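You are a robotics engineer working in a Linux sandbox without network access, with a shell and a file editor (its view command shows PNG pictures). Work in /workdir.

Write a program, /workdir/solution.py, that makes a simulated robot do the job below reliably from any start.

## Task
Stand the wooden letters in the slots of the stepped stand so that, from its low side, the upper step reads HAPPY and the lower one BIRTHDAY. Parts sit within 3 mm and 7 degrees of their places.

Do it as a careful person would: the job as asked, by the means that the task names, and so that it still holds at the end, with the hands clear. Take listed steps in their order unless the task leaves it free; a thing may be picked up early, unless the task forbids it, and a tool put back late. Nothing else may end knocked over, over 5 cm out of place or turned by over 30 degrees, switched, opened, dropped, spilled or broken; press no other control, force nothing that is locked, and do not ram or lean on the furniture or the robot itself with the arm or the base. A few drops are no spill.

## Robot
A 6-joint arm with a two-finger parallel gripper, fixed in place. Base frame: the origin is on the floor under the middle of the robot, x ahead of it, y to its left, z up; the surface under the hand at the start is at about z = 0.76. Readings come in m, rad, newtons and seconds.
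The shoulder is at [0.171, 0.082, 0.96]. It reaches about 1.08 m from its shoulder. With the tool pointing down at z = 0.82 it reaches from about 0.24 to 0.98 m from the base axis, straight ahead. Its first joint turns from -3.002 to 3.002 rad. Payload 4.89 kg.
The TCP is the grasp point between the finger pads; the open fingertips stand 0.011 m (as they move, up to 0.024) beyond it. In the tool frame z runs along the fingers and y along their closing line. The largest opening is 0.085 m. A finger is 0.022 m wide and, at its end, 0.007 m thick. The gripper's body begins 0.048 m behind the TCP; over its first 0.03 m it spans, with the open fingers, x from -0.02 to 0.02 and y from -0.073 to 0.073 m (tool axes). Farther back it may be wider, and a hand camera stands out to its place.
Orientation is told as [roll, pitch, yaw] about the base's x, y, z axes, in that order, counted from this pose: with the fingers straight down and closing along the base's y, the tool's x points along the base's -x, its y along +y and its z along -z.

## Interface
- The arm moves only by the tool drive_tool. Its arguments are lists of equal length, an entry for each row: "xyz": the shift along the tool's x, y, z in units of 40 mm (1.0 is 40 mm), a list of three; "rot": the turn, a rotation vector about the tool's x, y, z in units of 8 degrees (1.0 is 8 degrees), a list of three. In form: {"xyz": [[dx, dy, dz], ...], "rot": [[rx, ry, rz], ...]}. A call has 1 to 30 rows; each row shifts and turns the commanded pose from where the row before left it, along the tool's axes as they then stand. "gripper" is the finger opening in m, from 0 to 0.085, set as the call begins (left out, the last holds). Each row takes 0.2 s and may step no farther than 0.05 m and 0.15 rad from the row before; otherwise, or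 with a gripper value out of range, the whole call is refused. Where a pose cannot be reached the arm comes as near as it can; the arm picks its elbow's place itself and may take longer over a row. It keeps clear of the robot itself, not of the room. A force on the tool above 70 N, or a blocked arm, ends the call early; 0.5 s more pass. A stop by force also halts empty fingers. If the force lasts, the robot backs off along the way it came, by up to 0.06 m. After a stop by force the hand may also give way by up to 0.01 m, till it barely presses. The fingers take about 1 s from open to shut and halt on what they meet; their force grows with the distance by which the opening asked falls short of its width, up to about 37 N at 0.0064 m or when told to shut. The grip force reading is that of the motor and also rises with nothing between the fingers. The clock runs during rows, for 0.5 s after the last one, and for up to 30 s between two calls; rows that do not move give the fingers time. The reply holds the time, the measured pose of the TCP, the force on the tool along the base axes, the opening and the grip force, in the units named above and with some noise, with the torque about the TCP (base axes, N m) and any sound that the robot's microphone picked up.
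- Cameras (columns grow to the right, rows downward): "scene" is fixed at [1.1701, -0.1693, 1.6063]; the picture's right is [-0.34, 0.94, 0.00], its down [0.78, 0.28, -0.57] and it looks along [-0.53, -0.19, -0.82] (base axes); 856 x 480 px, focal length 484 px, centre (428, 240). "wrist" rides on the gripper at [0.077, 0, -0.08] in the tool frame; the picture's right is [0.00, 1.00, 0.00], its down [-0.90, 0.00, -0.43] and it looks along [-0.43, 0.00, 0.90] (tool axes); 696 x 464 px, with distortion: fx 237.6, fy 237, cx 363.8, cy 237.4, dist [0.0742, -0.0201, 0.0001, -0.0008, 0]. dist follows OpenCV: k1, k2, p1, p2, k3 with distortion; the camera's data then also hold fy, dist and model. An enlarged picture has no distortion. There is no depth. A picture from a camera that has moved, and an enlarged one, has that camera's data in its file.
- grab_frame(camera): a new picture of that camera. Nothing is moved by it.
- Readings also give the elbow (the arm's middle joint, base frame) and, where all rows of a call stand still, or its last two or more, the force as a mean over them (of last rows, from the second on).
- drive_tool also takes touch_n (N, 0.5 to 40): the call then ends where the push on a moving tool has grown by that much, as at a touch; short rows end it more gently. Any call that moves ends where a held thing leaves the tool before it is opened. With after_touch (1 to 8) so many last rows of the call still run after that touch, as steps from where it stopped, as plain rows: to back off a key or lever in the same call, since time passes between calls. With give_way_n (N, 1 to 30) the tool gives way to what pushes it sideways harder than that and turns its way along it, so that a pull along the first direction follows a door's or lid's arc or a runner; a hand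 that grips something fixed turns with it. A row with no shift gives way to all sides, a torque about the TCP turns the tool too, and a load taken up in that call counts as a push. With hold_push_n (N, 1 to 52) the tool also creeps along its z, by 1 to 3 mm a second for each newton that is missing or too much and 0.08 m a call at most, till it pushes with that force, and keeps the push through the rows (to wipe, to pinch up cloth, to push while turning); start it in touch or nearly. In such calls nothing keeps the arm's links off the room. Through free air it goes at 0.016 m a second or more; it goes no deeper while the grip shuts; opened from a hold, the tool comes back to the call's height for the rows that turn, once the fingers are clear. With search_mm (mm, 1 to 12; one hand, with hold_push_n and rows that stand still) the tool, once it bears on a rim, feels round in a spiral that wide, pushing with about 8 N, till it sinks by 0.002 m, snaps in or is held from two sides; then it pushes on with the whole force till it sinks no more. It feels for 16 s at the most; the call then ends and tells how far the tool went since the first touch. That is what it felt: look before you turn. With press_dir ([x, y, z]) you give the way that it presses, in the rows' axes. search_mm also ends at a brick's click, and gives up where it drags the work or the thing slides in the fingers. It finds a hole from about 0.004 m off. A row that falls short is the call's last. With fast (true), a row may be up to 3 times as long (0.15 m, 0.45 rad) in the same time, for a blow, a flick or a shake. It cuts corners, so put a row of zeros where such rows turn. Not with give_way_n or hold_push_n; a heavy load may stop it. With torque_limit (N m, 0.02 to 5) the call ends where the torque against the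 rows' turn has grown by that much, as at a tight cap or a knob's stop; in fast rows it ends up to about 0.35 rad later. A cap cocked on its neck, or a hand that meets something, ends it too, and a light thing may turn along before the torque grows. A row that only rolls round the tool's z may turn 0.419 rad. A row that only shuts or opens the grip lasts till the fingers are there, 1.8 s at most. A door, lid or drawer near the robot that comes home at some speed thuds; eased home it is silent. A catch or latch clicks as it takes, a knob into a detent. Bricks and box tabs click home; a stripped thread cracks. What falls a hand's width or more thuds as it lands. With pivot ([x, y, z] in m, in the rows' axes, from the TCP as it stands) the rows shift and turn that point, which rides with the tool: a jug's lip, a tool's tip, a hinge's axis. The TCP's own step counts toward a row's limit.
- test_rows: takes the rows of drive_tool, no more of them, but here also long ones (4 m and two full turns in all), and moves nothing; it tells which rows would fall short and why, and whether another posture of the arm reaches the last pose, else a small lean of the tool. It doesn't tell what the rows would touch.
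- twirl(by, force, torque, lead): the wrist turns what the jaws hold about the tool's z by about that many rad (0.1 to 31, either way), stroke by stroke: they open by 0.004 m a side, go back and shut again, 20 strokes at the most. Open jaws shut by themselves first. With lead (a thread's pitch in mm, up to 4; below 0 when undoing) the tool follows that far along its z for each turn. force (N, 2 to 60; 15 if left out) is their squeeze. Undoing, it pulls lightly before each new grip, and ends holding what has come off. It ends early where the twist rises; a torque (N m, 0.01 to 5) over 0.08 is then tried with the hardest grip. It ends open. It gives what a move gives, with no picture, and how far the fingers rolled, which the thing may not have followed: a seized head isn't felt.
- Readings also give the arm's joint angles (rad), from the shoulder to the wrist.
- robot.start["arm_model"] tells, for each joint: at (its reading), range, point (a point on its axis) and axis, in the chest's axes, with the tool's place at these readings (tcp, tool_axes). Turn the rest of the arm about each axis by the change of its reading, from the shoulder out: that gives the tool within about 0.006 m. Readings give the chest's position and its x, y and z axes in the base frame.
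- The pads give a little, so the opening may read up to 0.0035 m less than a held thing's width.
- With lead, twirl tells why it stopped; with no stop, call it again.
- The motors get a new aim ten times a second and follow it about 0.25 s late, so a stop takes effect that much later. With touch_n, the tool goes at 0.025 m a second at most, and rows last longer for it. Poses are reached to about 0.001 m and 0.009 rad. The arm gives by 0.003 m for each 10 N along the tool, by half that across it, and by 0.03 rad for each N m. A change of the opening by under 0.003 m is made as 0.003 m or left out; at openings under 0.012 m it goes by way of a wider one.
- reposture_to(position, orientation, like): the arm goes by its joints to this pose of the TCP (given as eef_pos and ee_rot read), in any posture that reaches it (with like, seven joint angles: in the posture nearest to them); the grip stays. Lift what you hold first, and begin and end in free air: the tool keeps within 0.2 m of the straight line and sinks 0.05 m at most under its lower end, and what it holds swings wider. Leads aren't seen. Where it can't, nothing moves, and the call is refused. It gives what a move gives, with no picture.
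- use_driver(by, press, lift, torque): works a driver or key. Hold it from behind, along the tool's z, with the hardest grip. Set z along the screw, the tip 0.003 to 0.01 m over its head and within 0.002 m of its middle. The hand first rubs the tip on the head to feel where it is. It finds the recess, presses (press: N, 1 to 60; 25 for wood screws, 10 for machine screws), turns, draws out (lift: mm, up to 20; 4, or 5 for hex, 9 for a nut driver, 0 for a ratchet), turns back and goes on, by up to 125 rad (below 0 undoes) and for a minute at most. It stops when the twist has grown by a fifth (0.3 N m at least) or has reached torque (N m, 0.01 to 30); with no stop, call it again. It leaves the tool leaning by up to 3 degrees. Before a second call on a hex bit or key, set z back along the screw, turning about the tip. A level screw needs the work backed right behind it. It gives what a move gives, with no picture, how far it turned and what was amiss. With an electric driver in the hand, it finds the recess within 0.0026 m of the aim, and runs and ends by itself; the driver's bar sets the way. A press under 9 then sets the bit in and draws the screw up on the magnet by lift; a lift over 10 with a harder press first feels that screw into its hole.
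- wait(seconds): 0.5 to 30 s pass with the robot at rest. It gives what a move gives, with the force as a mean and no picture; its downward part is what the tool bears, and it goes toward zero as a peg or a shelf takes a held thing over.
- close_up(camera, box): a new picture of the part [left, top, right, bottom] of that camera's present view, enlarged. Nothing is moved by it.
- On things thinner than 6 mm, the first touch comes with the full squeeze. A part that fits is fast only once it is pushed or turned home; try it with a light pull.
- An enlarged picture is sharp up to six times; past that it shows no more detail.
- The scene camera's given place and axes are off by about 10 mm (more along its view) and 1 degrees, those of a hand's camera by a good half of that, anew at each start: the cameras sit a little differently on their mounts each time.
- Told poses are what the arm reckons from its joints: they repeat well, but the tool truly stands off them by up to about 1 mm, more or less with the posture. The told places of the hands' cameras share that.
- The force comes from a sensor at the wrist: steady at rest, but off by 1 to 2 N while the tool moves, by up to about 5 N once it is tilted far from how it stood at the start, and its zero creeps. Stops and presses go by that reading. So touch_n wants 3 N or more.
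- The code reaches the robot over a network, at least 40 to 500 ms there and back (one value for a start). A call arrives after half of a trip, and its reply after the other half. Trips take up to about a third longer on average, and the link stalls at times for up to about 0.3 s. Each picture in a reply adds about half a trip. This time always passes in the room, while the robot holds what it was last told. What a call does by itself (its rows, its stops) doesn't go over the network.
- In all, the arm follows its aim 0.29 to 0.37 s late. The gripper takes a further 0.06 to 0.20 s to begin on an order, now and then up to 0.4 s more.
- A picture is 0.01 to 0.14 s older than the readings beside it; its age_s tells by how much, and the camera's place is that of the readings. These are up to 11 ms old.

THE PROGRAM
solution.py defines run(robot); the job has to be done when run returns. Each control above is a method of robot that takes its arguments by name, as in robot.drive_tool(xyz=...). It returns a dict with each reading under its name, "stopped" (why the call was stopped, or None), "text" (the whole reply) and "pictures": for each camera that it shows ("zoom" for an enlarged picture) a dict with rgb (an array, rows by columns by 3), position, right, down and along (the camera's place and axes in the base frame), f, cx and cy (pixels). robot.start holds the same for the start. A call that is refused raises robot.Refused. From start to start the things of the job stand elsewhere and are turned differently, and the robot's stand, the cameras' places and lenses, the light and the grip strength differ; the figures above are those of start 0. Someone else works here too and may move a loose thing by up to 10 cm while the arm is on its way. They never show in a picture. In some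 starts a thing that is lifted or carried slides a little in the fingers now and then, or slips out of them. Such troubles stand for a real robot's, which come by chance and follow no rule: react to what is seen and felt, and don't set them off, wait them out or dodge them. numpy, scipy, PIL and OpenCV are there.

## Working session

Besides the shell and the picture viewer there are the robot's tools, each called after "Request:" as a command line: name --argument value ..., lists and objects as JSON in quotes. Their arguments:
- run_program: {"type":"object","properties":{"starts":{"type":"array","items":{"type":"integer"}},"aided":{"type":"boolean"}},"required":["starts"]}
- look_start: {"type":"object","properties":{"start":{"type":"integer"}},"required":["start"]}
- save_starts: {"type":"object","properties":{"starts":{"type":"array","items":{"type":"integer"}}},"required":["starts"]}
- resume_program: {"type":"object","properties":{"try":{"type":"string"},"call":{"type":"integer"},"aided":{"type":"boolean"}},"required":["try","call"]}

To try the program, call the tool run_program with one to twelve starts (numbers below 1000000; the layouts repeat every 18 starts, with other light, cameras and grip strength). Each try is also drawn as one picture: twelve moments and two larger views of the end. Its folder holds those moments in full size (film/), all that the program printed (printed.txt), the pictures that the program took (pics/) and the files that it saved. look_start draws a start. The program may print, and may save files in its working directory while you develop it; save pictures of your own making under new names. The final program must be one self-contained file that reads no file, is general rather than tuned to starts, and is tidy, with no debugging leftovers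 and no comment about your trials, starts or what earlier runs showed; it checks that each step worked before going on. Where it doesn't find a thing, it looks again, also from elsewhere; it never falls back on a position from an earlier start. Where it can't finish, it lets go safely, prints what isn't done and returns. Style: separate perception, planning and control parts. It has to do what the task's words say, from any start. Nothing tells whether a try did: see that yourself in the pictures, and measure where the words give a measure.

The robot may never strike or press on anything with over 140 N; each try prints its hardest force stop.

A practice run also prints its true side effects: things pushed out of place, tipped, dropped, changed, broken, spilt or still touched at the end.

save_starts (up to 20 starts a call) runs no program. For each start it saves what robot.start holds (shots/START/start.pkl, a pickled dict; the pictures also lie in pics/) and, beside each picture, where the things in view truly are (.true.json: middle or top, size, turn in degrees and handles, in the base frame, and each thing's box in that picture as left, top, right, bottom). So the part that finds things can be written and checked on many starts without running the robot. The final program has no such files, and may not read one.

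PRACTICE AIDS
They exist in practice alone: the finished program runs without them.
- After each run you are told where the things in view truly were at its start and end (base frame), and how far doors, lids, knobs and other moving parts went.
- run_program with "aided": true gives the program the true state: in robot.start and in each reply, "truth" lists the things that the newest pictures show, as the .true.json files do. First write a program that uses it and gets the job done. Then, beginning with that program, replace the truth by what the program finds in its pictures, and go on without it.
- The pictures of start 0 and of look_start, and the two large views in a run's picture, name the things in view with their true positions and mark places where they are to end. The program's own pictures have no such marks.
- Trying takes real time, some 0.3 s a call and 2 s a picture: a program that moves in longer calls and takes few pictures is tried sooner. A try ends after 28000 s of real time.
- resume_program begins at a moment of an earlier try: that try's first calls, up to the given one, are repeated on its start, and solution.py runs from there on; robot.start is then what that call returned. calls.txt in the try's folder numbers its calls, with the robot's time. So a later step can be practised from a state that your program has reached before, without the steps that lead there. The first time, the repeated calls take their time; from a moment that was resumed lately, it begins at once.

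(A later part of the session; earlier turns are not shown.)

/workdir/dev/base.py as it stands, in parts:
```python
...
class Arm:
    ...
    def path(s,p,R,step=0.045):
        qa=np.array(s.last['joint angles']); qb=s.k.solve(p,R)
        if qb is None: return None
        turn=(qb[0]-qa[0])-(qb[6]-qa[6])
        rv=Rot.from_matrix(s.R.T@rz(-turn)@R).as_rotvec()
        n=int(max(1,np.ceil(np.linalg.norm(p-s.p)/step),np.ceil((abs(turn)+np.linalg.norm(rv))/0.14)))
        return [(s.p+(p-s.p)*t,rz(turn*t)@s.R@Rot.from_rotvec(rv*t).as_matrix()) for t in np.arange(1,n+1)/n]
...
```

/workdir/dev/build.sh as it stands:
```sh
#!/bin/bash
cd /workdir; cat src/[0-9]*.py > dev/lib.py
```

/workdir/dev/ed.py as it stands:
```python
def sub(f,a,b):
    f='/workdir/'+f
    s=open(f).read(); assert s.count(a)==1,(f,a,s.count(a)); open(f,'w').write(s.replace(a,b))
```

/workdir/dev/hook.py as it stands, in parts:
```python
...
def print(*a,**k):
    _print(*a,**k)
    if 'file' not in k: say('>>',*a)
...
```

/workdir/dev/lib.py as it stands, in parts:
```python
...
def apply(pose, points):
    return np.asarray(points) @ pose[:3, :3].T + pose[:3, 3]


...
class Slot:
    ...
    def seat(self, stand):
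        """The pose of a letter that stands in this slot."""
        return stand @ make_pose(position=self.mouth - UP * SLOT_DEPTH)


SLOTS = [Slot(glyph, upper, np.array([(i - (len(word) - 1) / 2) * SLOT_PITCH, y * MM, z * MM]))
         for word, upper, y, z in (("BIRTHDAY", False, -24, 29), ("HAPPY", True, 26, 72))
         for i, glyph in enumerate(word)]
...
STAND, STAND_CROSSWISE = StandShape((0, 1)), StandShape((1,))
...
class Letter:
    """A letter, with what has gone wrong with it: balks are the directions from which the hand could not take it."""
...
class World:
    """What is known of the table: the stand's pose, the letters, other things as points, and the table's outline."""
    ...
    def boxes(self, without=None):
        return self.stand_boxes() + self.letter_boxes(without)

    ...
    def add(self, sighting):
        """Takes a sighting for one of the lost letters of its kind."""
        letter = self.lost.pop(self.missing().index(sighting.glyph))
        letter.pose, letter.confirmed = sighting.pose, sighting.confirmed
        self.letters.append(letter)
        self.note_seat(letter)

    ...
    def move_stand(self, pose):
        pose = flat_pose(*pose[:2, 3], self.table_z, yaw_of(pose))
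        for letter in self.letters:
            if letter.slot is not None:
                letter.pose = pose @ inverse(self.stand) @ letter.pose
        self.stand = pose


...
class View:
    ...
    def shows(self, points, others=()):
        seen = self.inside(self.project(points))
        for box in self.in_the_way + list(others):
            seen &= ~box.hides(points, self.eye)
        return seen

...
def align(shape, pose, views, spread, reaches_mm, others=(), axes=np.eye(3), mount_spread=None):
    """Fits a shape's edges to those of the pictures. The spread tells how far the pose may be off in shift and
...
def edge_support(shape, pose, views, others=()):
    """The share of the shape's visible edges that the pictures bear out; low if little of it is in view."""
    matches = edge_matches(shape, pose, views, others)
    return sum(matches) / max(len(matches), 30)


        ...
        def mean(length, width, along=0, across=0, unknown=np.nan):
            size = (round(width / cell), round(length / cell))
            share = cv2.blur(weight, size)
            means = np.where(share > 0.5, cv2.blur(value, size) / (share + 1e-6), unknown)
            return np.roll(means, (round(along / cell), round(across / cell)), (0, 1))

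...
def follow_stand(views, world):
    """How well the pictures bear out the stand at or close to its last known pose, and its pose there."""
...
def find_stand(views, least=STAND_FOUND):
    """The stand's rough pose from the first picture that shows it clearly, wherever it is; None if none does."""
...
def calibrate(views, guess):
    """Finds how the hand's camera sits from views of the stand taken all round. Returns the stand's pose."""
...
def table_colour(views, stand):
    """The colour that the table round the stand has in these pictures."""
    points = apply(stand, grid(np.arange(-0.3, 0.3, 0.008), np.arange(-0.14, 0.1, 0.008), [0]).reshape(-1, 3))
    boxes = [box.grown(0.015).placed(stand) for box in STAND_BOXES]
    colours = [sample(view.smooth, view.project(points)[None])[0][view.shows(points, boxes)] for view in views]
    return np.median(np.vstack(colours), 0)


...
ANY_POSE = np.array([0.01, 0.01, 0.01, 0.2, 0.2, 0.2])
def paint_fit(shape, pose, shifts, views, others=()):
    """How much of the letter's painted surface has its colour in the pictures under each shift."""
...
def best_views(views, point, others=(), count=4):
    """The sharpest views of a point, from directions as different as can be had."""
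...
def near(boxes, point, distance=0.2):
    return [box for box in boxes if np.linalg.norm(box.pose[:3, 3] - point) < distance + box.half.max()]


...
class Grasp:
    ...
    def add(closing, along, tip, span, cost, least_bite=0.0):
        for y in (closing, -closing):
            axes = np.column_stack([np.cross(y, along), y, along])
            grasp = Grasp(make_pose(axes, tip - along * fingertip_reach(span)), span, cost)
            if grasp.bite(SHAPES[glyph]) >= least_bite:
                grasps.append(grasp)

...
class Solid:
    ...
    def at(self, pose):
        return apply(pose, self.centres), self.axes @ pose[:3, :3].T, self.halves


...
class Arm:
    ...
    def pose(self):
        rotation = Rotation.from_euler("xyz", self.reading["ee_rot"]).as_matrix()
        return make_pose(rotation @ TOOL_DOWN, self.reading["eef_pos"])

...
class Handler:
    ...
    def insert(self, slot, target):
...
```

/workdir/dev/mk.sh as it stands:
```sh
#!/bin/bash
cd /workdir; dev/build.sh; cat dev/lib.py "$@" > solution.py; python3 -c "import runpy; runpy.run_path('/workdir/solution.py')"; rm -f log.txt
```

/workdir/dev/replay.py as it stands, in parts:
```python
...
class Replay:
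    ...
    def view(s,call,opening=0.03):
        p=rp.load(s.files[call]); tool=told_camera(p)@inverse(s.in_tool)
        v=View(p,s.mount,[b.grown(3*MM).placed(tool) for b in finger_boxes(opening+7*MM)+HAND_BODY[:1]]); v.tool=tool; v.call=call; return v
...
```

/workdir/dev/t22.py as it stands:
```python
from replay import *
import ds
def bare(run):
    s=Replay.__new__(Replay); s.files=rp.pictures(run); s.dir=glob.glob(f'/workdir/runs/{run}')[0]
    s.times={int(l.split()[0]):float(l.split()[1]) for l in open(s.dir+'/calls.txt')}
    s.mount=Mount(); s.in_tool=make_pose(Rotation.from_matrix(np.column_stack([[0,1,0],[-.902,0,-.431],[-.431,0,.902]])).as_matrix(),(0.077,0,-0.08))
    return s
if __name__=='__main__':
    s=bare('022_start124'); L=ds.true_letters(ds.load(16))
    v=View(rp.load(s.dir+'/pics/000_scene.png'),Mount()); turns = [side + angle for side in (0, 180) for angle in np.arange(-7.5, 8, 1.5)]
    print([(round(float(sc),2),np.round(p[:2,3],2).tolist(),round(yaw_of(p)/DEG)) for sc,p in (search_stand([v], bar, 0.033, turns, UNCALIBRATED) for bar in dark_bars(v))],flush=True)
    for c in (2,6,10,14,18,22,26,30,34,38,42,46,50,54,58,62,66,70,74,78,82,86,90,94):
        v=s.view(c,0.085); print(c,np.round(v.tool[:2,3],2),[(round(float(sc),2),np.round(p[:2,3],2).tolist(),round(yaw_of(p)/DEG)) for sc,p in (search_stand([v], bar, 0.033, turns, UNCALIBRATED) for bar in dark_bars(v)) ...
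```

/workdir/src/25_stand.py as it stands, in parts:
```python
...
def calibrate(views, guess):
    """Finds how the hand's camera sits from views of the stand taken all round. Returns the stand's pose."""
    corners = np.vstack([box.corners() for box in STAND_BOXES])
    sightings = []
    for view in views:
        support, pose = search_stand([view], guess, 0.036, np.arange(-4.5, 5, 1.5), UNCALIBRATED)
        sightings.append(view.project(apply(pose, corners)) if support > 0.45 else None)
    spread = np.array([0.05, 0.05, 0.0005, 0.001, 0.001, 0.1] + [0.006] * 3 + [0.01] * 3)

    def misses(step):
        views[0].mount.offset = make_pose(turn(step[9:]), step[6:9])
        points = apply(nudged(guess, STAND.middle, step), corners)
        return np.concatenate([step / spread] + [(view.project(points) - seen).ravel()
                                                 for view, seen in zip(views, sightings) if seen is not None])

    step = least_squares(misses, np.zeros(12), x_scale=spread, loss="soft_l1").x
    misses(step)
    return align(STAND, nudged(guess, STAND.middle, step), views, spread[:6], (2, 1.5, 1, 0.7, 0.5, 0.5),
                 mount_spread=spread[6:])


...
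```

```bash
cd /workdir && python3 - <<'E'
import sys; sys.path.insert(0,'dev')
from ed import sub
f='src/25_stand.py'
sub(f,'''[0.05, 0.05, 0.0005, 0.001, 0.001, 0.1]''','''[0.05, 0.05, 0.00002, 0.001, 0.001, 0.1]''')
sub(f,'''    """Finds how the hand's camera sits from views of the stand taken all round. Returns the stand's pose."""
''','''    """Finds how the hand's camera sits from views of the stand taken all round. Returns the stand's pose.
    The stand keeps the table's height, which such views cannot tell from the camera's place along the tool."""
''')
E
dev/build.sh; cd dev; export OMP_NUM_THREADS=1
nohup python3 t26.py 022_start124 022_start115 022_start120 022_start121 022_start122 022_start118 014_start36 018_start73 015_start38 018_start75 018_start76 018_start77 018_start78 019_start79 018_start80 014_start29 > /tmp/a.txt 2>&1 &
nohup python3 t26.py 018_start81 020_start100 015_start47 020_start102 020_start103 020_start104 020_start105 020_start106 018_start89 015_start44 015_start46 015_start51 015_start52 019_start93 019_start94 017_start55 > /tmp/b.txt 2>&1 &
sleep 570; cat /tmp/a.txt /tmp/b.txt
```

```text
022_start124 16 z 0.76 sup 0.815 rgb [245, 175, 86] missing [] bad [] edge 16 area 1.27 room 83 plate [6] n 46256
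022_start115 7 z 0.76 sup 0.788 rgb [219, 157, 77] missing [] bad [] edge 12 area 1.31 room 68 plate [6] n 49222
022_start120 12 z 0.76 sup 0.806 rgb [204, 140, 69] missing [] bad [] edge 42 area 1.32 room 120 plate [6] n 53340
022_start121 13 z 0.76 sup 0.842 rgb [204, 140, 60] missing [] bad [] edge 51 area 1.31 room 39 plate [6] n 53529
022_start122 14 z 0.76 sup 0.804 rgb [226, 154, 69] missing [] bad [] edge 33 area 1.33 room 78 plate [6] n 51966
022_start118 10 z 0.76 sup 0.836 rgb [197, 123, 55] missing [] bad [] edge 55 area 1.37 room 65 plate [6] n 51467
014_start36 0 z 0.76 sup 0.868 rgb [201, 130, 57] missing [] bad [] edge 73 area 1.34 room 114 plate [6] n 46568
018_start73 1 z 0.76 sup 0.842 rgb [181, 127, 64] missing [] bad [] edge 38 area 1.25 room 67 plate [5] n 45494
015_start38 2 z 0.76 sup 0.861 rgb [238, 166, 84] missing [] bad [] edge 27 area 1.17 room 60 plate [5] n 48220
018_start75 3 z 0.76 sup 0.805 rgb [235, 144, 61] missing [] bad [] edge 37 area 1.35 room 74 plate [6] n 54916
018_start76 4 z 0.76 sup 0.811 rgb [199, 137, 62] missing [] bad [] edge 68 area 1.07 room 67 plate [6] n 48609
018_start77 5 z 0.76 sup 0.836 rgb [207, 142, 68] missing [] bad [] edge 35 area 1.4 room 79 plate [7] n 52407
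018_start81 9 z 0.76 sup 0.861 rgb [165, 110, 51] missing [] bad [] edge 50 area 1.4 room 122 plate [6] n 54305
020_start100 10 z 0.76 sup 0.825 rgb [180, 121, 57] missing [] bad [] edge 56 area 1.42 room 65 plate [7] n 52914
015_start47 11 z 0.76 sup 0.733 rgb [196, 130, 60] missing [] bad [] edge 37 area 1.44 room 43 plate [6] n 58203
020_start102 12 z 0.76 sup 0.806 rgb [230, 155, 75] missing [] bad [] edge 45 area 1.42 room 126 plate [5] n 55183
020_start103 13 z 0.76 sup 0.824 rgb [236, 163, 79] missing [] bad [] edge 50 area 1.25 room 41 plate [6] n 52484
020_start104 14 z 0.76 sup 0.818 rgb [195, 129, 56] missing [] bad [] edge 33 area 1.37 room 80 plate [6] n 54011
020_start105 15 z 0.76 sup 0.827 rgb [217, 145, 71] missing [] bad [] edge 25 area 1.41 room 56 plate [6] n 47500
020_start106 16 z 0.76 sup 0.842 rgb [192, 128, 62] missing ['H'] bad [] edge 7 area 1.12 room 82 plate [6] n 48121
018_start89 17 z 0.76 sup 0.801 rgb [176, 123, 63] missing [] bad [] edge 41 area 1.42 room 89 plate [5] n 54249
015_start44 8 z 0.76 sup 0.845 rgb [176, 118, 57] missing [] bad [] edge 31 area 1.36 room 47 plate [6] n 52092
015_start46 10 z 0.76 sup 0.852 rgb [198, 133, 61] missing [] bad [] edge 56 area 1.5 room 67 plate [6] n 57403
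015_start51 15 z 0.76 sup 0.825 rgb [188, 132, 66] missing [] bad [] edge 25 area 1.37 room 47 plate [6] n 49968
```

```bash
sleep 200; tail -n 4 /tmp/a.txt /tmp/b.txt; pgrep -f t26; cd /workdir; dev/mk.sh dev/hook.py
```

```text
==> /tmp/a.txt <==
018_start78 6 z 0.76 sup 0.798 rgb [208, 148, 71] missing [] bad [] edge 33 area 1.53 room 69 plate [5] n 61339
019_start79 7 z 0.76 sup 0.83 rgb [228, 159, 81] missing [] bad [] edge 11 area 1.41 room 66 plate [7] n 51637
018_start80 8 z 0.76 sup 0.855 rgb [201, 133, 64] missing [] bad [] edge 30 area 1.36 room 46 plate [6] n 50484
014_start29 11 z 0.76 sup 0.834 rgb [232, 166, 84] missing [] bad [] edge 37 area 1.41 room 42 plate [6] n 45862

==> /tmp/b.txt <==
015_start52 16 z 0.76 sup 0.831 rgb [180, 124, 59] missing [] bad [] edge 15 area 1.24 room 80 plate [6] n 51061
019_start93 3 z 0.76 sup 0.841 rgb [172, 112, 47] missing [] bad [] edge 38 area 1.3 room 76 plate [6] n 53207
019_start94 4 z 0.76 sup 0.835 rgb [191, 128, 57] missing [] bad [] edge 68 area 1.38 room 59 plate [6] n 54359
017_start55 1 z 0.76 sup 0.812 rgb [189, 126, 61] missing [] bad [] edge 38 area 1.38 room 94 plate [5] n 49735
```

Request:
run_program --starts '[124,118]' --aided true

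```text
start 124: the program ran to its end; ended at 2021 s after 918 calls; force stops 0; side effects: none; picture: runs/024_start124/film.png
truly, at the start (base frame, m): stepped letter stand middle [0.85, -0.285, 0.796], turned 46.0 degrees; red wooden letter middle [0.623, -0.462, 0.791], turned -66.0 degrees; yellow wooden letter middle [0.736, -0.163, 0.791], turned 62.0 degrees; blue wooden letter middle [0.419, -0.512, 0.791], turned -85.0 degrees; blue wooden letter middle [0.649, -0.332, 0.791], turned 179.0 degrees; green wooden letter middle [0.776, -0.244, 0.791], turned 81.0 degrees; orange wooden letter middle [0.604, -0.531, 0.791], turned 62.0 degrees; teal wooden letter middle [0.939, -0.056, 0.791], turned -103.0 degrees; pink wooden letter middle [0.704, -0.216, 0.791], turned 93.0 degrees; purple wooden letter middle [0.599, -0.373, 0.791], turned 145.0 degrees; red wooden letter middle [0.84, 0.01, 0.791], turned 53.0 degrees; white wooden letter middle [0.689, -0.281, 0.791], turned 2.0 degrees; yellow wooden letter middle [1.055, -0.055, 0.791], turned 65.0 degrees; green wooden letter middle [0.814, -0.159, 0.791], turned 114.0 degrees
truly, at the end (base frame, m): stepped letter stand middle [0.85, -0.286, 0.796], turned 46.0 degrees; red wooden letter middle [0.77, -0.331, 0.851], turned -134.0 degrees; yellow wooden letter middle [0.944, -0.224, 0.808], turned 46.0 degrees; blue wooden letter middle [0.861, -0.236, 0.851], turned 46.0 degrees; blue wooden letter middle [0.831, -0.267, 0.851], turned 46.0 degrees; green wooden letter middle [0.892, -0.204, 0.851], turned -134.0 degrees; orange wooden letter middle [0.76, -0.413, 0.808], turned 46.0 degrees; teal wooden letter middle [0.791, -0.381, 0.808], turned -134.0 degrees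; pink wooden letter middle [0.821, -0.35, 0.808], turned 46.0 degrees; purple wooden letter middle [0.852, -0.319, 0.808], turned -134.0 degrees; red wooden letter middle [0.882, -0.286, 0.808], turned 46.0 degrees; white wooden letter middle [0.913, -0.255, 0.808], turned 46.0 degrees; yellow wooden letter middle [0.801, -0.299, 0.851], turned 46.0 degrees; green wooden letter middle [0.974, -0.192, 0.808], turned -134.0 degrees
Setback: the R is not where it should be.
Not done: the B on the lower step.

start 118: the program ran to its end; ended at 748 s after 352 calls; force stops 0; side effects: none; picture: runs/024_start118/film.png
truly, at the start (base frame, m): stepped letter stand middle [0.672, -0.375, 0.796], turned -135.0 degrees; red wooden letter middle [0.499, -0.329, 0.791], turned 51.0 degrees; yellow wooden letter middle [0.803, -0.093, 0.791], turned -26.0 degrees; blue wooden letter middle [0.502, -0.57, 0.791], turned 72.0 degrees; blue wooden letter middle [0.56, -0.344, 0.791], turned 135.0 degrees; green wooden letter middle [0.818, -0.184, 0.791], turned 23.0 degrees; orange wooden letter middle [0.395, -0.497, 0.791], turned 52.0 degrees; teal wooden letter middle [0.684, -0.175, 0.791], turned -55.0 degrees; pink wooden letter middle [0.537, -0.278, 0.791], turned -110.0 degrees; purple wooden letter middle [0.326, -0.546, 0.791], turned 74.0 degrees; red wooden letter middle [1.022, -0.065, 0.791], turned -74.0 degrees; white wooden letter middle [0.434, -0.537, 0.791], turned -25.0 degrees; yellow wooden letter middle [0.747, -0.145, 0.791], turned 56.0 degrees; green wooden letter middle [0.657, -0.237, 0.791], turned -5.0 degrees; glass cake dome middle [0.665, -0.707, 0.862], turned -45.0 degrees
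truly, at the end (base frame, m): stepped letter stand middle [0.672, -0.375, 0.796], turned -135.0 degrees; red wooden letter middle [0.64, -0.374, 0.808], turned 45.0 degrees; yellow wooden letter middle [0.722, -0.363, 0.851], turned -135.0 degrees; blue wooden letter middle [0.66, -0.425, 0.851], turned -135.0 degrees; blue wooden letter middle [0.691, -0.394, 0.851], turned -135.0 degrees; green wooden letter middle [0.547, -0.468, 0.808], turned 45.0 degrees; orange wooden letter middle [0.764, -0.249, 0.808], turned -135.0 degrees; teal wooden letter middle [0.733, -0.281, 0.808], turned -135.0 degrees; pink wooden letter middle [0.702, -0.312, 0.808], turned -135.0 degrees; purple wooden letter middle [0.671, -0.343, 0.808], turned 45.0 degrees; red wooden letter middle [0.753, -0.331, 0.851], turned -135.0 degrees; white wooden letter middle [0.608, -0.405, 0.808], turned -135.0 degrees; yellow wooden letter middle [0.578, -0.436, 0.808], turned 45.0 degrees; green wooden letter middle [0.629, -0.456, 0.851], turned 45.0 degrees; side plate middle [0.884, -0.474, 0.789], turned -70.0 degrees; side plate middle [0.884, -0.474, 0.782], turned -43.0 degrees
Setback: the arm stopped in row 13: the held thing left the tool.
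Setback: the H has slipped out of the fingers.
Setback: the H is not where it should be.
The stand reads HAPPY BIRTHDAY.
```

```bash
cd /workdir/runs/024_start124; grep -v "along\|  stand \|lower \|  sight" log.txt | cut -c1-260; echo; grep -v "along\|  stand \|lower \|  sight" ../024_start118/log.txt | cut -c1-260 | grep -v "MOVE . slot"; grep -h "lower " log.txt ../024_start118/log.txt | awk '{printf "%s ", $3}'
```

```text
66 calibrated 10 [ 0.8496 -0.2859  0.76  ] 45.92 [0.74 0.76 0.84]
66 LOOKED 28 A62/75/50/29/15 B68/18/9 D58 H74/76/38/36/9 I75 P71/70 R66/26 T75 Y67/74/26 missing [] []
66 MOVE I slot 15 tilt 0 cost 1.0 [ 0.939 -0.057  0.791] real 104
130 MOVE A slot 15 tilt 10 cost 1.3 [ 0.736 -0.164  0.791] real 158
177   WIGGLE 1.0
181   WIGGLE 2.0
187 MOVE R slot 15 tilt 0 cost 1.2 [ 0.704 -0.216  0.791] real 205
220   WIGGLE 1.0
225 MOVE B slot 15 tilt 0 cost 1.6 [ 0.604 -0.532  0.791] real 242
266 MOVE T slot 15 tilt 0 cost 1.5 [ 0.598 -0.374  0.79 ] real 275
300   WIGGLE 1.0
305 MOVE Y slot 15 tilt 20 cost 2.7 [ 0.813 -0.16   0.791] real 312
342 MOVE H slot 15 tilt 30 cost 4.5 [0.839 0.009 0.791] real 351
377 MOVE H slot 15 tilt 0 cost 0.6 [ 0.622 -0.463  0.791] real 393
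409    seated [(0.44, 'R', [-65, -24, 48], 0, 0)]
409    standi []
409    fallen [(0.35, 'R', [-31, -30, 48], 17, -13)]
409 LOOKED 8 H60(1.1 0.4 0.4 | 0.4 0.5 -179.7) I63(1.3 -0.8 0.4 | 0.1 -0.1 179.7) T68(-0.4 0.7 0.4 | -0.1 -0.3 -179.7) Y74(0.3 -0.6 0.8 | 0.0 -0.2 -179.5) B58 Y66(0.2 0.1 0.8 | -0.0 -0.0 179.6) R40 A64(-0.1 -0.0 0.8 | 0.2 0.0 -179.7) D70 missing ['R'] []
460    seated [(0.47, 'B', [-153, -23, 48], 0, 0)]
460    seated [(0.49, 'R', [-66, -24, 47], 0, 0)]
460    standi [(0.38, 'B', [-350, 474, 30], 0, 0)]
460    standi []
460    fallen []
460    fallen []
460 LOOKED 24 H69(0.6 -1.0 0.3 | -0.5 0.2 180.0) I77 T72(-1.0 0.1 0.4 | -0.0 0.3 -179.4) H72 P68 P70 B43 Y72 D59 missing ['R', 'B'] []
526    seated []
526    seated []
526    standi []
526    standi []
526    fallen []
526    fallen []
526 LOOKED 24 H66(0.5 0.2 -0.1 | 1.1 -0.0 -179.6) A72(-0.2 -0.2 0.0 | -0.0 -0.0 -179.9) I69(-0.5 0.6 -0.3 | -0.1 0.4 179.2) T73 Y76 H65 P70 P75 Y66 A64 D55 missing ['R', 'B'] []
594    seated [(0.55, 'B', [-153, -23, 48], 0, 0)]
594    seated [(0.51, 'R', [-66, -24, 48], 0, 0)]
594    standi []
594    standi []
594    fallen []
594    fallen []
594 LOOKED 24 A73 Y77 H77(0.1 0.0 0.4 | -0.0 0.1 -179.3) P68 P75 Y70 A65(0.0 0.3 0.3 | -0.1 -0.0 179.4) D56 missing [] []
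594 MOVE D slot 15 tilt 20 cost 5.2 [ 0.688 -0.282  0.791] real 674
655   WIGGLE 1.0
661 MOVE H slot 15 tilt 0 cost 0.6 [ 0.622 -0.463  0.791] real 720
684    seated [(0.48, 'R', [-65, -24, 48], 0, 0)]
684    standi []
684    fallen [(0.31, 'R', [-34, -31, 47], 14, -13)]
684 LOOKED 8 H63 A77(0.6 -0.2 0.1 | 0.0 0.0 -180.0) I67(0.8 -0.8 0.4 | 0.4 0.0 179.8) T71(0.0 0.6 0.4 | -0.2 -0.3 -180.0) Y74 Y68 A59(-0.1 -0.1 0.6 | 0.1 0.1 -179.8) D56 B57 R43 missing ['R'] []
736    seated [(0.47, 'B', [-153, -23, 48], 0, 0)]
736    seated []
736    standi [(0.41, 'B', [-345, 469, 30], 0, 0)]
736    standi []
736    fallen []
736    fallen []
736 LOOKED 24 H67 I77 T71(-0.7 -0.2 -0.3 | 0.3 0.4 -179.4) H72 P70 P74 Y73(-0.0 -0.1 -0.6 | 0.0 0.0 -179.2) B42 missing ['R', 'B'] []
803    seated []
803    seated []
803    standi []
803    standi []
803    fallen []
803    fallen []
803 LOOKED 24 H65(-0.4 -0.3 -0.1 | -1.2 -0.0 -179.7) A77 I69 T71 Y74 H65(0.2 -0.2 -0.1 | 0.0 0.0 179.5) P70 P76 Y63 A56 D60 missing ['R', 'B'] []
870    seated [(0.54, 'B', [-153, -24, 48], 0, 0)]
870    seated []
870    standi []
870    standi []
870    fallen [(0.31, 'B', [-138, -21, 52], 50, -28)]
870    fallen [(0.34, 'R', [-284, 40, 48], 126, -1)]
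870    seated []
870    standi []
870    fallen [(0.34, 'R', [-284, 40, 48], 126, -1)]
870 LOOKED 24 A66 Y76 H75 P68 P66 Y66 A60 missing ['R'] []
938    seated [(0.48, 'B', [-153, -23, 47], 0, 0)]
938    seated []
938    standi []
938    standi []
938    fallen []
938    fallen []
938 LOOKED 24 H71 I67 T77(0.4 0.9 -0.7 | -0.0 0.2 179.7) H65(0.6 -0.3 -0.1 | -0.0 0.0 179.8) P70 P71 Y70 A56(0.5 0.2 -0.8 | -1.3 0.9 179.5) D60 B43 missing ['R', 'B'] []
938 MOVE H slot 15 tilt 0 cost 0.6 [ 0.622 -0.463  0.791] real 1086
999   WIGGLE 1.0
1004 MOVE P slot 15 tilt 0 cost 0.7 [ 0.418 -0.513  0.79 ] real 1136
1040   WIGGLE 1.0
1046 MOVE P slot 15 tilt 10 cost 1.2 [ 0.648 -0.333  0.791] real 1178
1078   WIGGLE 1.0
1084 MOVE Y slot 15 tilt 30 cost 5.9 [ 0.775 -0.245  0.791] real 1213
1120   WIGGLE 1.0
1125   WIGGLE 2.0
1130 MOVE A park 35 tilt 30 cost 5.1 [ 1.055 -0.056  0.791] real 1263
1160 MOVE A slot 15 tilt 0 cost 1.1 [ 0.91  -0.024  0.791] real 1285
1191   WIGGLE 1.0
1197 NO MOVE [] real 1317
1223    seated [(0.49, 'B', [-153, -24, 49], 0, 0)]
1223    seated [(0.36, 'H', [-153, -24, 48], 1, 0), (0.31, 'H', [-66, -24, 48], 0, 0), (0.67, 'H', [-87, 25, 91], 0, 0)]
1223    seated []
1223    standi []
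1223    standi []
1223    standi []
1223    fallen [(0.41, 'B', [-151, -23, 50], 3, 0)]
1223    fallen [(0.63, 'H', [-87, 25, 91], 0, 0)]
1223    fallen [(0.45, 'R', [-65, -24, 48], 0, 0)]
1223    seated [(0.68, 'B', [-153, -24, 49], 0, 0)]
1223    seated [(0.49, 'R', [-65, -24, 48], 0, 0)]
1223    standi []
1223    standi []
1223    fallen [(0.64, 'B', [-153, -24, 48], 0, 0)]
1223    fallen [(0.52, 'R', [-65, -33, 37], 45, -13)]
1223 LOOKED 8 H56(0.6 0.4 0.8 | -0.8 -0.7 179.9) A61(1.0 -0.6 0.9 | 0.3 -0.2 180.0) I62(-0.9 0.7 1.0 | 0.2 0.1 -179.8) T65 H0(-2.1 0.6 16.1 | 179.7 0.0 -0.3) P67 P62 Y67(-0.1 -0.2 0.9 | -0.8 0.5 -179.7) A54 D54 missing [] [('R', [-65, -33, 37], 45, -13)]
1223 MOVE A park 15 tilt 0 cost 1.1 [ 0.799 -0.3    0.851] real 1397
1287 MOVE H park 15 tilt 0 cost 0.5 [ 0.769 -0.331  0.851] real 1448
1332 MOVE R park 15 tilt 14 cost 9.0 [ 0.827 -0.356  0.797] real 1480
1338 >> Setback: the R is not where it should be.
1361    seated [(0.46, 'R', [-65, -24, 48], 0, 0)]
1361    standi []
1361    fallen [(0.42, 'R', [-65, -24, 48], 0, 0)]
1361 LOOKED 8 H55 A65 I63(1.0 -0.8 0.4 | 0.1 -0.0 179.5) T72 P65 P62 Y69(0.1 0.3 1.1 | 0.3 -0.5 -180.0) H72 B57 R24(2.9 -0.8 18.3 | 178.7 -1.5 1.1) missing ['R'] []
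1412    seated [(0.47, 'B', [-153, -23, 48], 0, 0)]
1412    seated []
1412    standi [(0.42, 'B', [-346, 470, 30], 0, 0)]
1412    standi []
1412    fallen []
1412    fallen []
1412 LOOKED 24 A79(0.2 0.1 -0.3 | 0.0 0.0 179.9) I78 T75(-0.5 -0.4 -0.4 | 0.1 0.1 -179.6) P73 P72 H70(0.0 -0.1 -0.0 | -0.0 0.0 179.3) B42 missing ['R', 'B'] []
1478    seated [(0.48, 'B', [-153, -23, 48], 0, 0)]
1478    seated []
1478    standi []
1478    standi []
1478    fallen []
1478    fallen []
1478 LOOKED 24 A68 I71(-0.4 0.5 0.1 | -0.0 0.2 179.1) T71(0.6 0.5 -0.0 | -0.0 0.6 179.7) Y73 P68 P60 Y70 A57 D68 H75 missing ['R', 'B'] []
1546    seated [(0.53, 'B', [-153, -24, 48], 0, 0)]
1546    seated [(0.49, 'R', [-66, -24, 47], 0, 0)]
1546    standi []
1546    standi []
1546    fallen []
1546    fallen []
1546    seated [(0.49, 'R', [-66, -24, 47], 0, 0)]
1546    standi []
1546    fallen []
1546 LOOKED 24 A77(-0.0 0.7 0.4 | 0.0 0.0 -179.9) P74 P74 Y75 H71 missing ['R'] []
1614    seated [(0.5, 'B', [-153, -23, 48], 0, 0)]
1614    seated [(0.5, 'R', [-66, -24, 47], 0, 0)]
1614    standi []
1614    standi []
1614    fallen []
1614    fallen []
1614 LOOKED 24 A71 I71(0.5 -0.2 0.1 | 0.1 -0.4 179.3) P76 P75 Y76 H66(-0.3 0.2 -0.2 | 0.0 0.1 179.8) B47 missing [] []
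1614 MOVE H slot 15 tilt 0 cost 0.5 [ 0.635 -0.3    0.791] real 1874
1673 MOVE A slot 15 tilt 0 cost 1.1 [ 0.736 -0.199  0.791] real 1913
1710 NO MOVE [] real 1943
1736    seated [(0.5, 'R', [-65, -24, 48], 0, 0)]
1736    standi []
1736    fallen [(0.49, 'R', [-65, -33, 37], 46, -13)]
1736 LOOKED 8 H56 A59(-1.2 0.3 0.7 | 0.4 -0.2 -179.9) I68 T69 P63 P62 Y64 A53 D55 H63 R47 missing ['R'] []
1786    seated [(0.44, 'B', [-153, -23, 48], 0, 0)]
1786    seated []
1786    standi [(0.39, 'B', [-350, 474, 30], 0, 0)]
1786    standi []
1786    fallen []
1786    fallen [(0.38, 'R', [-91, -20, 58], 102, 0)]
1786 LOOKED 24 A69 I76(-0.0 0.0 -0.2 | 0.2 0.2 179.9) P72 P74 H66 B38 missing ['R', 'B'] []
1853    seated [(0.64, 'A', [110, -24, 48], 0, 0)]
1853    seated [(0.46, 'B', [-153, -24, 48], 0, 0)]
1853    seated []
1853    standi []
1853    standi []
1853    standi []
1853    fallen []
1853    fallen []
1853    fallen [(0.43, 'R', [-78, 21, 99], 47, 12)]
1853    seated [(0.46, 'B', [-153, -24, 48], 0, 0)]
1853    seated []
1853    standi []
1853    standi []
1853    fallen []
1853    fallen [(0.43, 'R', [-78, 21, 99], 47, 12)]
1853 LOOKED 24 A64(0.8 -0.2 0.4 | -0.2 -0.3 179.7) Y72(-0.0 -0.5 -0.0 | -0.3 0.2 179.8) P69 P57 Y73 A47(-0.2 -2.0 -0.1 | 0.4 3.4 178.8) D63 H60(0.5 -0.5 -0.3 | -0.6 -0.3 179.6) missing ['R', 'B'] []
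1921    seated [(0.52, 'B', [-153, -24, 47], 0, 0)]
1921    seated []
1921    standi []
1921    standi []
1921    fallen []
1921    fallen []
1921    seated []
1921    standi []
1921    fallen []
1921 LOOKED 24 A71(-0.4 0.1 -0.1 | -0.0 0.1 179.9) P72 P72 Y74 H69(0.1 0.7 -0.5 | 0.2 0.5 179.7) missing ['R'] []
1989    seated [(0.47, 'B', [-153, -23, 48], 0, 0)]
1989    seated [(0.51, 'R', [-66, -23, 47], 0, 0)]
1989    standi []
1989    standi []
1989    fallen []
1989    fallen []
1989    seated [(0.47, 'B', [-153, -23, 48], 0, 0)]
1989    standi []
1989    fallen []
1989 LOOKED 24 A74 I71(0.5 0.3 0.1 | -0.0 0.3 -180.0) P71 P72 Y73 H63(0.3 -0.4 -0.1 | -0.6 -0.1 179.7) B45 missing ['B'] []
1989 NO MOVE [] real 2434

58 calibrated 12 [ 0.6729 -0.376   0.76  ] -134.98 [0.73 0.81 0.83]
58 LOOKED 28 A74/70/14/16/8 B67/10 D72/22/43 H63/79/29/45/31 I71 P70/71 R69/22 T76 Y68/71 missing [] []
121   WIGGLE 1.0
346   WIGGLE 1.0
410 LOOKED 8 T69 D71 Y69 I69 A69 P73 R68 Y70 B70 H63 missing [] []
554 MOVE H park 35 tilt 15 cost 1.7 [ 1.024 -0.064  0.791] real 538
573 >> Setback: the arm stopped in row 13: the held thing left the tool.
574 >> Setback: the H has slipped out of the fingers.
596    seated []
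596    standi []
596    fallen [(0.62, 'H', [-274, 40, 18], 90, 0)]
596 LOOKED 8 B70 missing [] [('H', [-274, 40, 18], 90, 0)]
596 MOVE H lay 15 tilt 0 cost 4.4 [ 0.896 -0.21   0.778] real 584
620 >> Setback: the H is not where it should be.
644 LOOKED 8 B70 H61 missing [] [('H', [-274, 40, 17], 90, 0)]
644 MOVE H lay 15 tilt 0 cost 4.4 [ 0.896 -0.21   0.778] real 618
712   WIGGLE 1.0
717 NO MOVE [] real 686
742 LOOKED 8 T60 A72 D63 Y67 P63 I67 A70(0.3 -0.3 0.2 | -0.7 0.1 179.8) P66 R63 Y71(0.5 0.2 -0.0 | -0.0 0.4 179.8) B69 H59(-0.5 -0.1 0.1 | -0.4 -1.4 -179.1) H69(-0.4 -0.8 0.8 | -0.6 -0.3 -179.5) missing [] []
742 NO MOVE [] real 706
748 >> The stand reads HAPPY BIRTHDAY.
0.0 10.2 9.8 -0.2 9.7 -0.3 0.5 9.4 -0.7 -0.1 -0.3 9.8 -0.1 9.0 -0.3 9.7 -0.4 9.3 -0.2 12.7 9.3 -0.1 2.3 9.8 0.1 1.9 2.1 -0.2 -0.2 Not 9.8 -0.4 -0.2 0.1 -0.1 -0.5 -0.0 10.0 0.1 -0.2 -0.2 0.3 0.3 0.4 2.1 10.5 0.7 
```

```bash
cd /workdir/dev; export OMP_NUM_THREADS=1; cat > t28.py <<'E'
from t22 import *
run=sys.argv[1]; s=bare(run); t=float(open(s.dir+'/log.txt').readline().split()[0])+0.6
V=[s.view(c,0.085) for c in [c for c in sorted(s.files) if s.times[c]<=t][-28:]]
guess=find_stand(V[:24:3][1:]+V[:1]); telling=[v for v in V if v.shows(apply(guess,STAND.points)).mean()>0.4]
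stand=calibrate(telling,guess); s.mount.table_rgb=table_colour(telling,stand)
for name in ('fixed','free'):
    if name=='free': stand=align(STAND,stand,telling,[0.05,0.05,.003,.001,.001,0.1],(2,1.5,1,.7,.5,.5),mount_spread=[0.006]*3+[0.01]*3)
    for t in map(float,sys.argv[2:]):
        W=s.at(t,8,0.025); w=World(stand.copy())
        for sl in SLOTS: w.add(Letter(sl.glyph,sl.seat(w.stand)))
        cl=sorted(W,key=lambda v:-v.shows(apply(w.stand,STAND.points)).mean())[:4]; sup,p=follow_stand(cl,w); w.move_stand(p); out=[]
        for l in w.letters:
            o=near(w.boxes(l),l.middle); ch=best_views(W,l.middle,o); q=align(l.shape,l.pose,ch,ANY_POSE*.1,(1.5,1,.7,.5),o)
            out.append(f'{l.glyph}{edge_support(l.shape,q,ch,o)*100:.0f}/{paint_fit(l.shape,q,np.zeros((1,3)),ch,o)[0]*100:.0f}')
        print(run,name,round(stand[2,3],4),t,round(sup,2),' '.join(out),flush=True)
E
(python3 t28.py 024_start124 1736 > /tmp/a.txt 2>&1 & python3 t28.py 024_start118 742 > /tmp/b.txt 2>&1; wait); cat /tmp/a.txt /tmp/b.txt; cd ..; for r in runs/01[4-9]_* runs/020_*; do [ -f $r/log.txt ] && echo -n "$(basename $r):$(grep -c 'WIGGLE 1' $r/log.txt)/$(grep -c 'MOVE . slot' $r/log.txt) "; done; echo; sed -n 3,60p runs/024_start124/log.txt | cut -c1-100
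```

```text
024_start124 fixed 0.76 1736.0 0.71 B81/36 I71/58 R69/23 T73/68 H60/59 D65/25 A71/29 Y84/75 H65/61 A68/39 P67/59 P66/48 Y68/77
024_start124 free 0.7579 1736.0 0.71 B80/36 I71/58 R69/23 T73/67 H60/60 D68/24 A71/29 Y84/75 H76/63 A81/36 P76/56 P74/50 Y77/77
024_start118 fixed 0.76 742.0 0.68 B73/65 I71/74 R67/46 T64/72 H63/57 D67/33 A73/67 Y70/81 H73/80 A76/62 P70/85 P67/86 Y75/90
024_start118 free 0.7596 742.0 0.68 B73/65 I71/74 R66/46 T64/72 H62/57 D66/33 A74/67 Y70/81 H73/80 A76/63 P69/85 P66/86 Y75/90
014_start29:3/14 014_start36:2/14 015_start38:6/15 015_start44:6/15 015_start46:4/15 015_start47:4/15 015_start51:3/15 015_start52:0/0 017_start52:0/19 017_start55:7/20 017_start57:4/15 017_start58:2/27 017_start59:4/19 017_start60:5/20 018_start73:6/16 018_start75:6/14 018_start76:4/14 018_start77:4/15 018_start78:6/14 018_start79:0/0 018_start80:7/15 018_start81:8/14 018_start84:0/0 018_start85:0/0 018_start86:0/0 018_start89:4/14 019_start79:6/22 019_start84:8/24 019_start85:4/25 019_start86:2/24 019_start93:2/25 019_start94:6/25 020_start100:3/20 020_start102:5/17 020_start103:3/19 020_start104:4/21 020_start105:4/24 020_start106:4/21 
66 MOVE I slot 15 tilt 0 cost 1.0 [ 0.939 -0.057  0.791] real 104
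103   sight I 0.85 -0.9 -0.3 -0.0 | 0.0 -0.0 0.5
110   along 12 I 0.78 -0.0 0.0 0.0 | 0.0 -0.0 0.0
115   along 16 I 0.81 -0.0 0.0 -0.4 | -0.0 -0.0 -0.0
115   stand 0.84 -0.2 0.3 0.0 | -0.0 0.0 0.0
126   lower 0.0 0.1 -0.5 0.0 | 0.0 0.1 -0.1
130   stand 0.82 -0.3 -0.1 0.0 | -0.0 0.0 0.0
130   along 14 I 0.86 0.0 -0.4 -0.7 | 0.0 -0.0 -0.0
130 MOVE A slot 15 tilt 10 cost 1.3 [ 0.736 -0.164  0.791] real 158
151   sight A 0.87 0.2 0.2 0.0 | -0.0 0.0 1.9
159   along 12 A 0.78 1.0 0.2 0.1 | -0.0 0.0 -0.0
163   along 16 A 0.77 -0.1 -0.1 -0.3 | -0.0 0.0 0.0
163   stand 0.82 0.6 -0.4 0.0 | -0.0 -0.0 -0.1
173   lower 10.2 0.3 -0.3 10.2 | -0.0 -0.1 -0.2
173   along 16 A 0.77 -0.0 -0.4 -0.1 | -0.0 0.0 0.0
177   WIGGLE 1.0
178   lower 9.8 0.6 -0.4 9.8 | -0.1 -0.3 -0.3
181   WIGGLE 2.0
183   lower -0.2 0.4 -0.4 -0.2 | -0.1 -0.3 -0.0
187   stand 0.8 -0.7 -0.2 -0.0 | -0.0 0.0 -0.0
187   along 14 A 0.96 -0.1 -0.3 -0.1 | 0.0 0.0 0.0
187 MOVE R slot 15 tilt 0 cost 1.2 [ 0.704 -0.216  0.791] real 205
198   sight R 0.92 0.7 0.2 0.0 | -0.0 -0.0 0.0
206   along 12 R 0.88 0.6 0.3 0.0 | -0.0 0.0 -0.0
210   along 16 R 0.86 -0.1 0.0 -0.5 | -0.0 0.0 0.0
210   stand 0.84 0.7 0.4 0.0 | -0.0 0.0 -0.0
216   lower 9.7 0.3 -0.5 9.7 | -0.2 -0.0 0.0
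216   along 16 R 0.89 -0.1 -0.1 -0.7 | 0.0 -0.0 0.0
220   WIGGLE 1.0
221   lower -0.3 0.3 -0.2 -0.3 | -0.2 -0.0 0.0
225   stand 0.84 -0.1 -0.1 0.0 | -0.0 -0.0 -0.0
225   along 14 R 0.91 -0.0 -0.4 -0.7 | 0.0 -0.0 -0.0
225 MOVE B slot 15 tilt 0 cost 1.6 [ 0.604 -0.532  0.791] real 242
239   sight B 0.79 -0.5 0.1 0.0 | 0.0 -0.0 0.1
246   along 12 B 0.76 -0.2 0.2 0.1 | 0.0 -0.0 0.0
251   along 16 B 0.8 0.1 -0.1 -0.1 | 0.0 -0.0 0.0
251   stand 0.79 -0.7 -0.1 0.0 | -0.0 -0.0 0.1
262   lower 0.5 0.1 0.3 0.5 | -0.1 0.1 -0.1
266   stand 0.83 -0.0 0.5 0.0 | -0.0 0.0 0.1
266   along 14 B 0.86 -0.0 -0.0 0.4 | 0.0 -0.0 0.0
266 MOVE T slot 15 tilt 0 cost 1.5 [ 0.598 -0.374  0.79 ] real 275
277   sight T 0.88 -0.2 -0.0 0.0 | 0.0 -0.0 0.0
285   along 12 T 0.72 -0.0 0.4 0.0 | 0.0 0.0 0.0
290   along 16 T 0.83 0.2 -0.4 -3.9 | -0.0 -0.0 -0.0
290   stand 0.81 0.5 -0.5 0.0 | -0.0 0.0 -0.2
296   lower 9.4 -0.3 0.8 9.4 | 0.1 -0.1 0.1
296   along 16 T 0.82 0.0 -0.2 0.2 | -0.0 0.0 0.0
300   WIGGLE 1.0
301   lower -0.7 -0.5 0.5 -0.7 | 0.0 -0.1 -0.0
305   stand 0.81 0.4 -0.2 0.0 | -0.0 0.0 0.0
305   along 14 T 0.76 -0.0 0.2 -1.1 | -0.0 -0.0 0.0
305 MOVE Y slot 15 tilt 20 cost 2.7 [ 0.813 -0.16   0.791] real 312
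316   sight Y 0.91 0.4 0.0 -0.0 | 0.0 -0.0 0.7
324   along 12 Y 0.88 -0.5 0.2 0.0 | 0.0 -0.0 0.0
330   along 16 Y 0.83 0.1 -0.2 -0.4 | -0.0 -0.0 0.0
330   stand 0.83 -1.0 -0.1 -0.0 | -0.0 0.0 0.0
338   lower -0.1 -0.7 -0.0 -0.1 | 0.1 0.3 -0.3
342   stand 0.83 -0.1 0.0 -0.0 | -0.0 0.0 -0.0
```

```bash
cd /workdir; grep -H "seated \[(" runs/01[4-9]_*/log.txt runs/020_*/log.txt | sed 's/runs.//; s/.log.txt//' | cut -c1-170 | awk '!s[$1 $3 $4 $5]++' | head -70
```

```text
017_start57:173    seated [(0.82, 'B', [-153, -23, 48], 0, 0)]
017_start57:663    seated [(0.49, 'B', [-153, -24, 48], 0, 0)]
017_start57:788    seated [(0.66, 'B', [-153, -24, 48], 0, 0)]
019_start79:918    seated [(0.52, 'B', [-154, -23, 48], 0, 0)]
019_start79:1110    seated [(0.31, 'H', [20, -24, 47], 0, 0)]
019_start79:1252    seated [(0.63, 'H', [21, -24, 47], 0, 0)]
019_start84:561    seated [(0.32, 'D', [-42, 26, 89], 1, -1)]
020_start102:511    seated [(0.63, 'H', [22, -23, 47], 0, 0)]
020_start103:1398    seated [(0.52, 'B', [-153, -24, 48], 0, 0)]
020_start103:1698    seated [(0.51, 'B', [-153, -24, 48], 0, 0)]
020_start106:1487    seated [(0.39, 'H', [-153, -23, 48], 0, 0), (0.5, 'H', [22, -24, 48], 1, 1)]
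020_start106:1542    seated [(0.65, 'H', [22, -24, 47], 0, 0)]
020_start106:1938    seated [(0.51, 'H', [-154, -24, 47], 1, 1), (0.53, 'H', [21, -24, 48], 0, 0)]
020_start106:2049    seated [(0.67, 'H', [22, -24, 47], 0, 0)]
```

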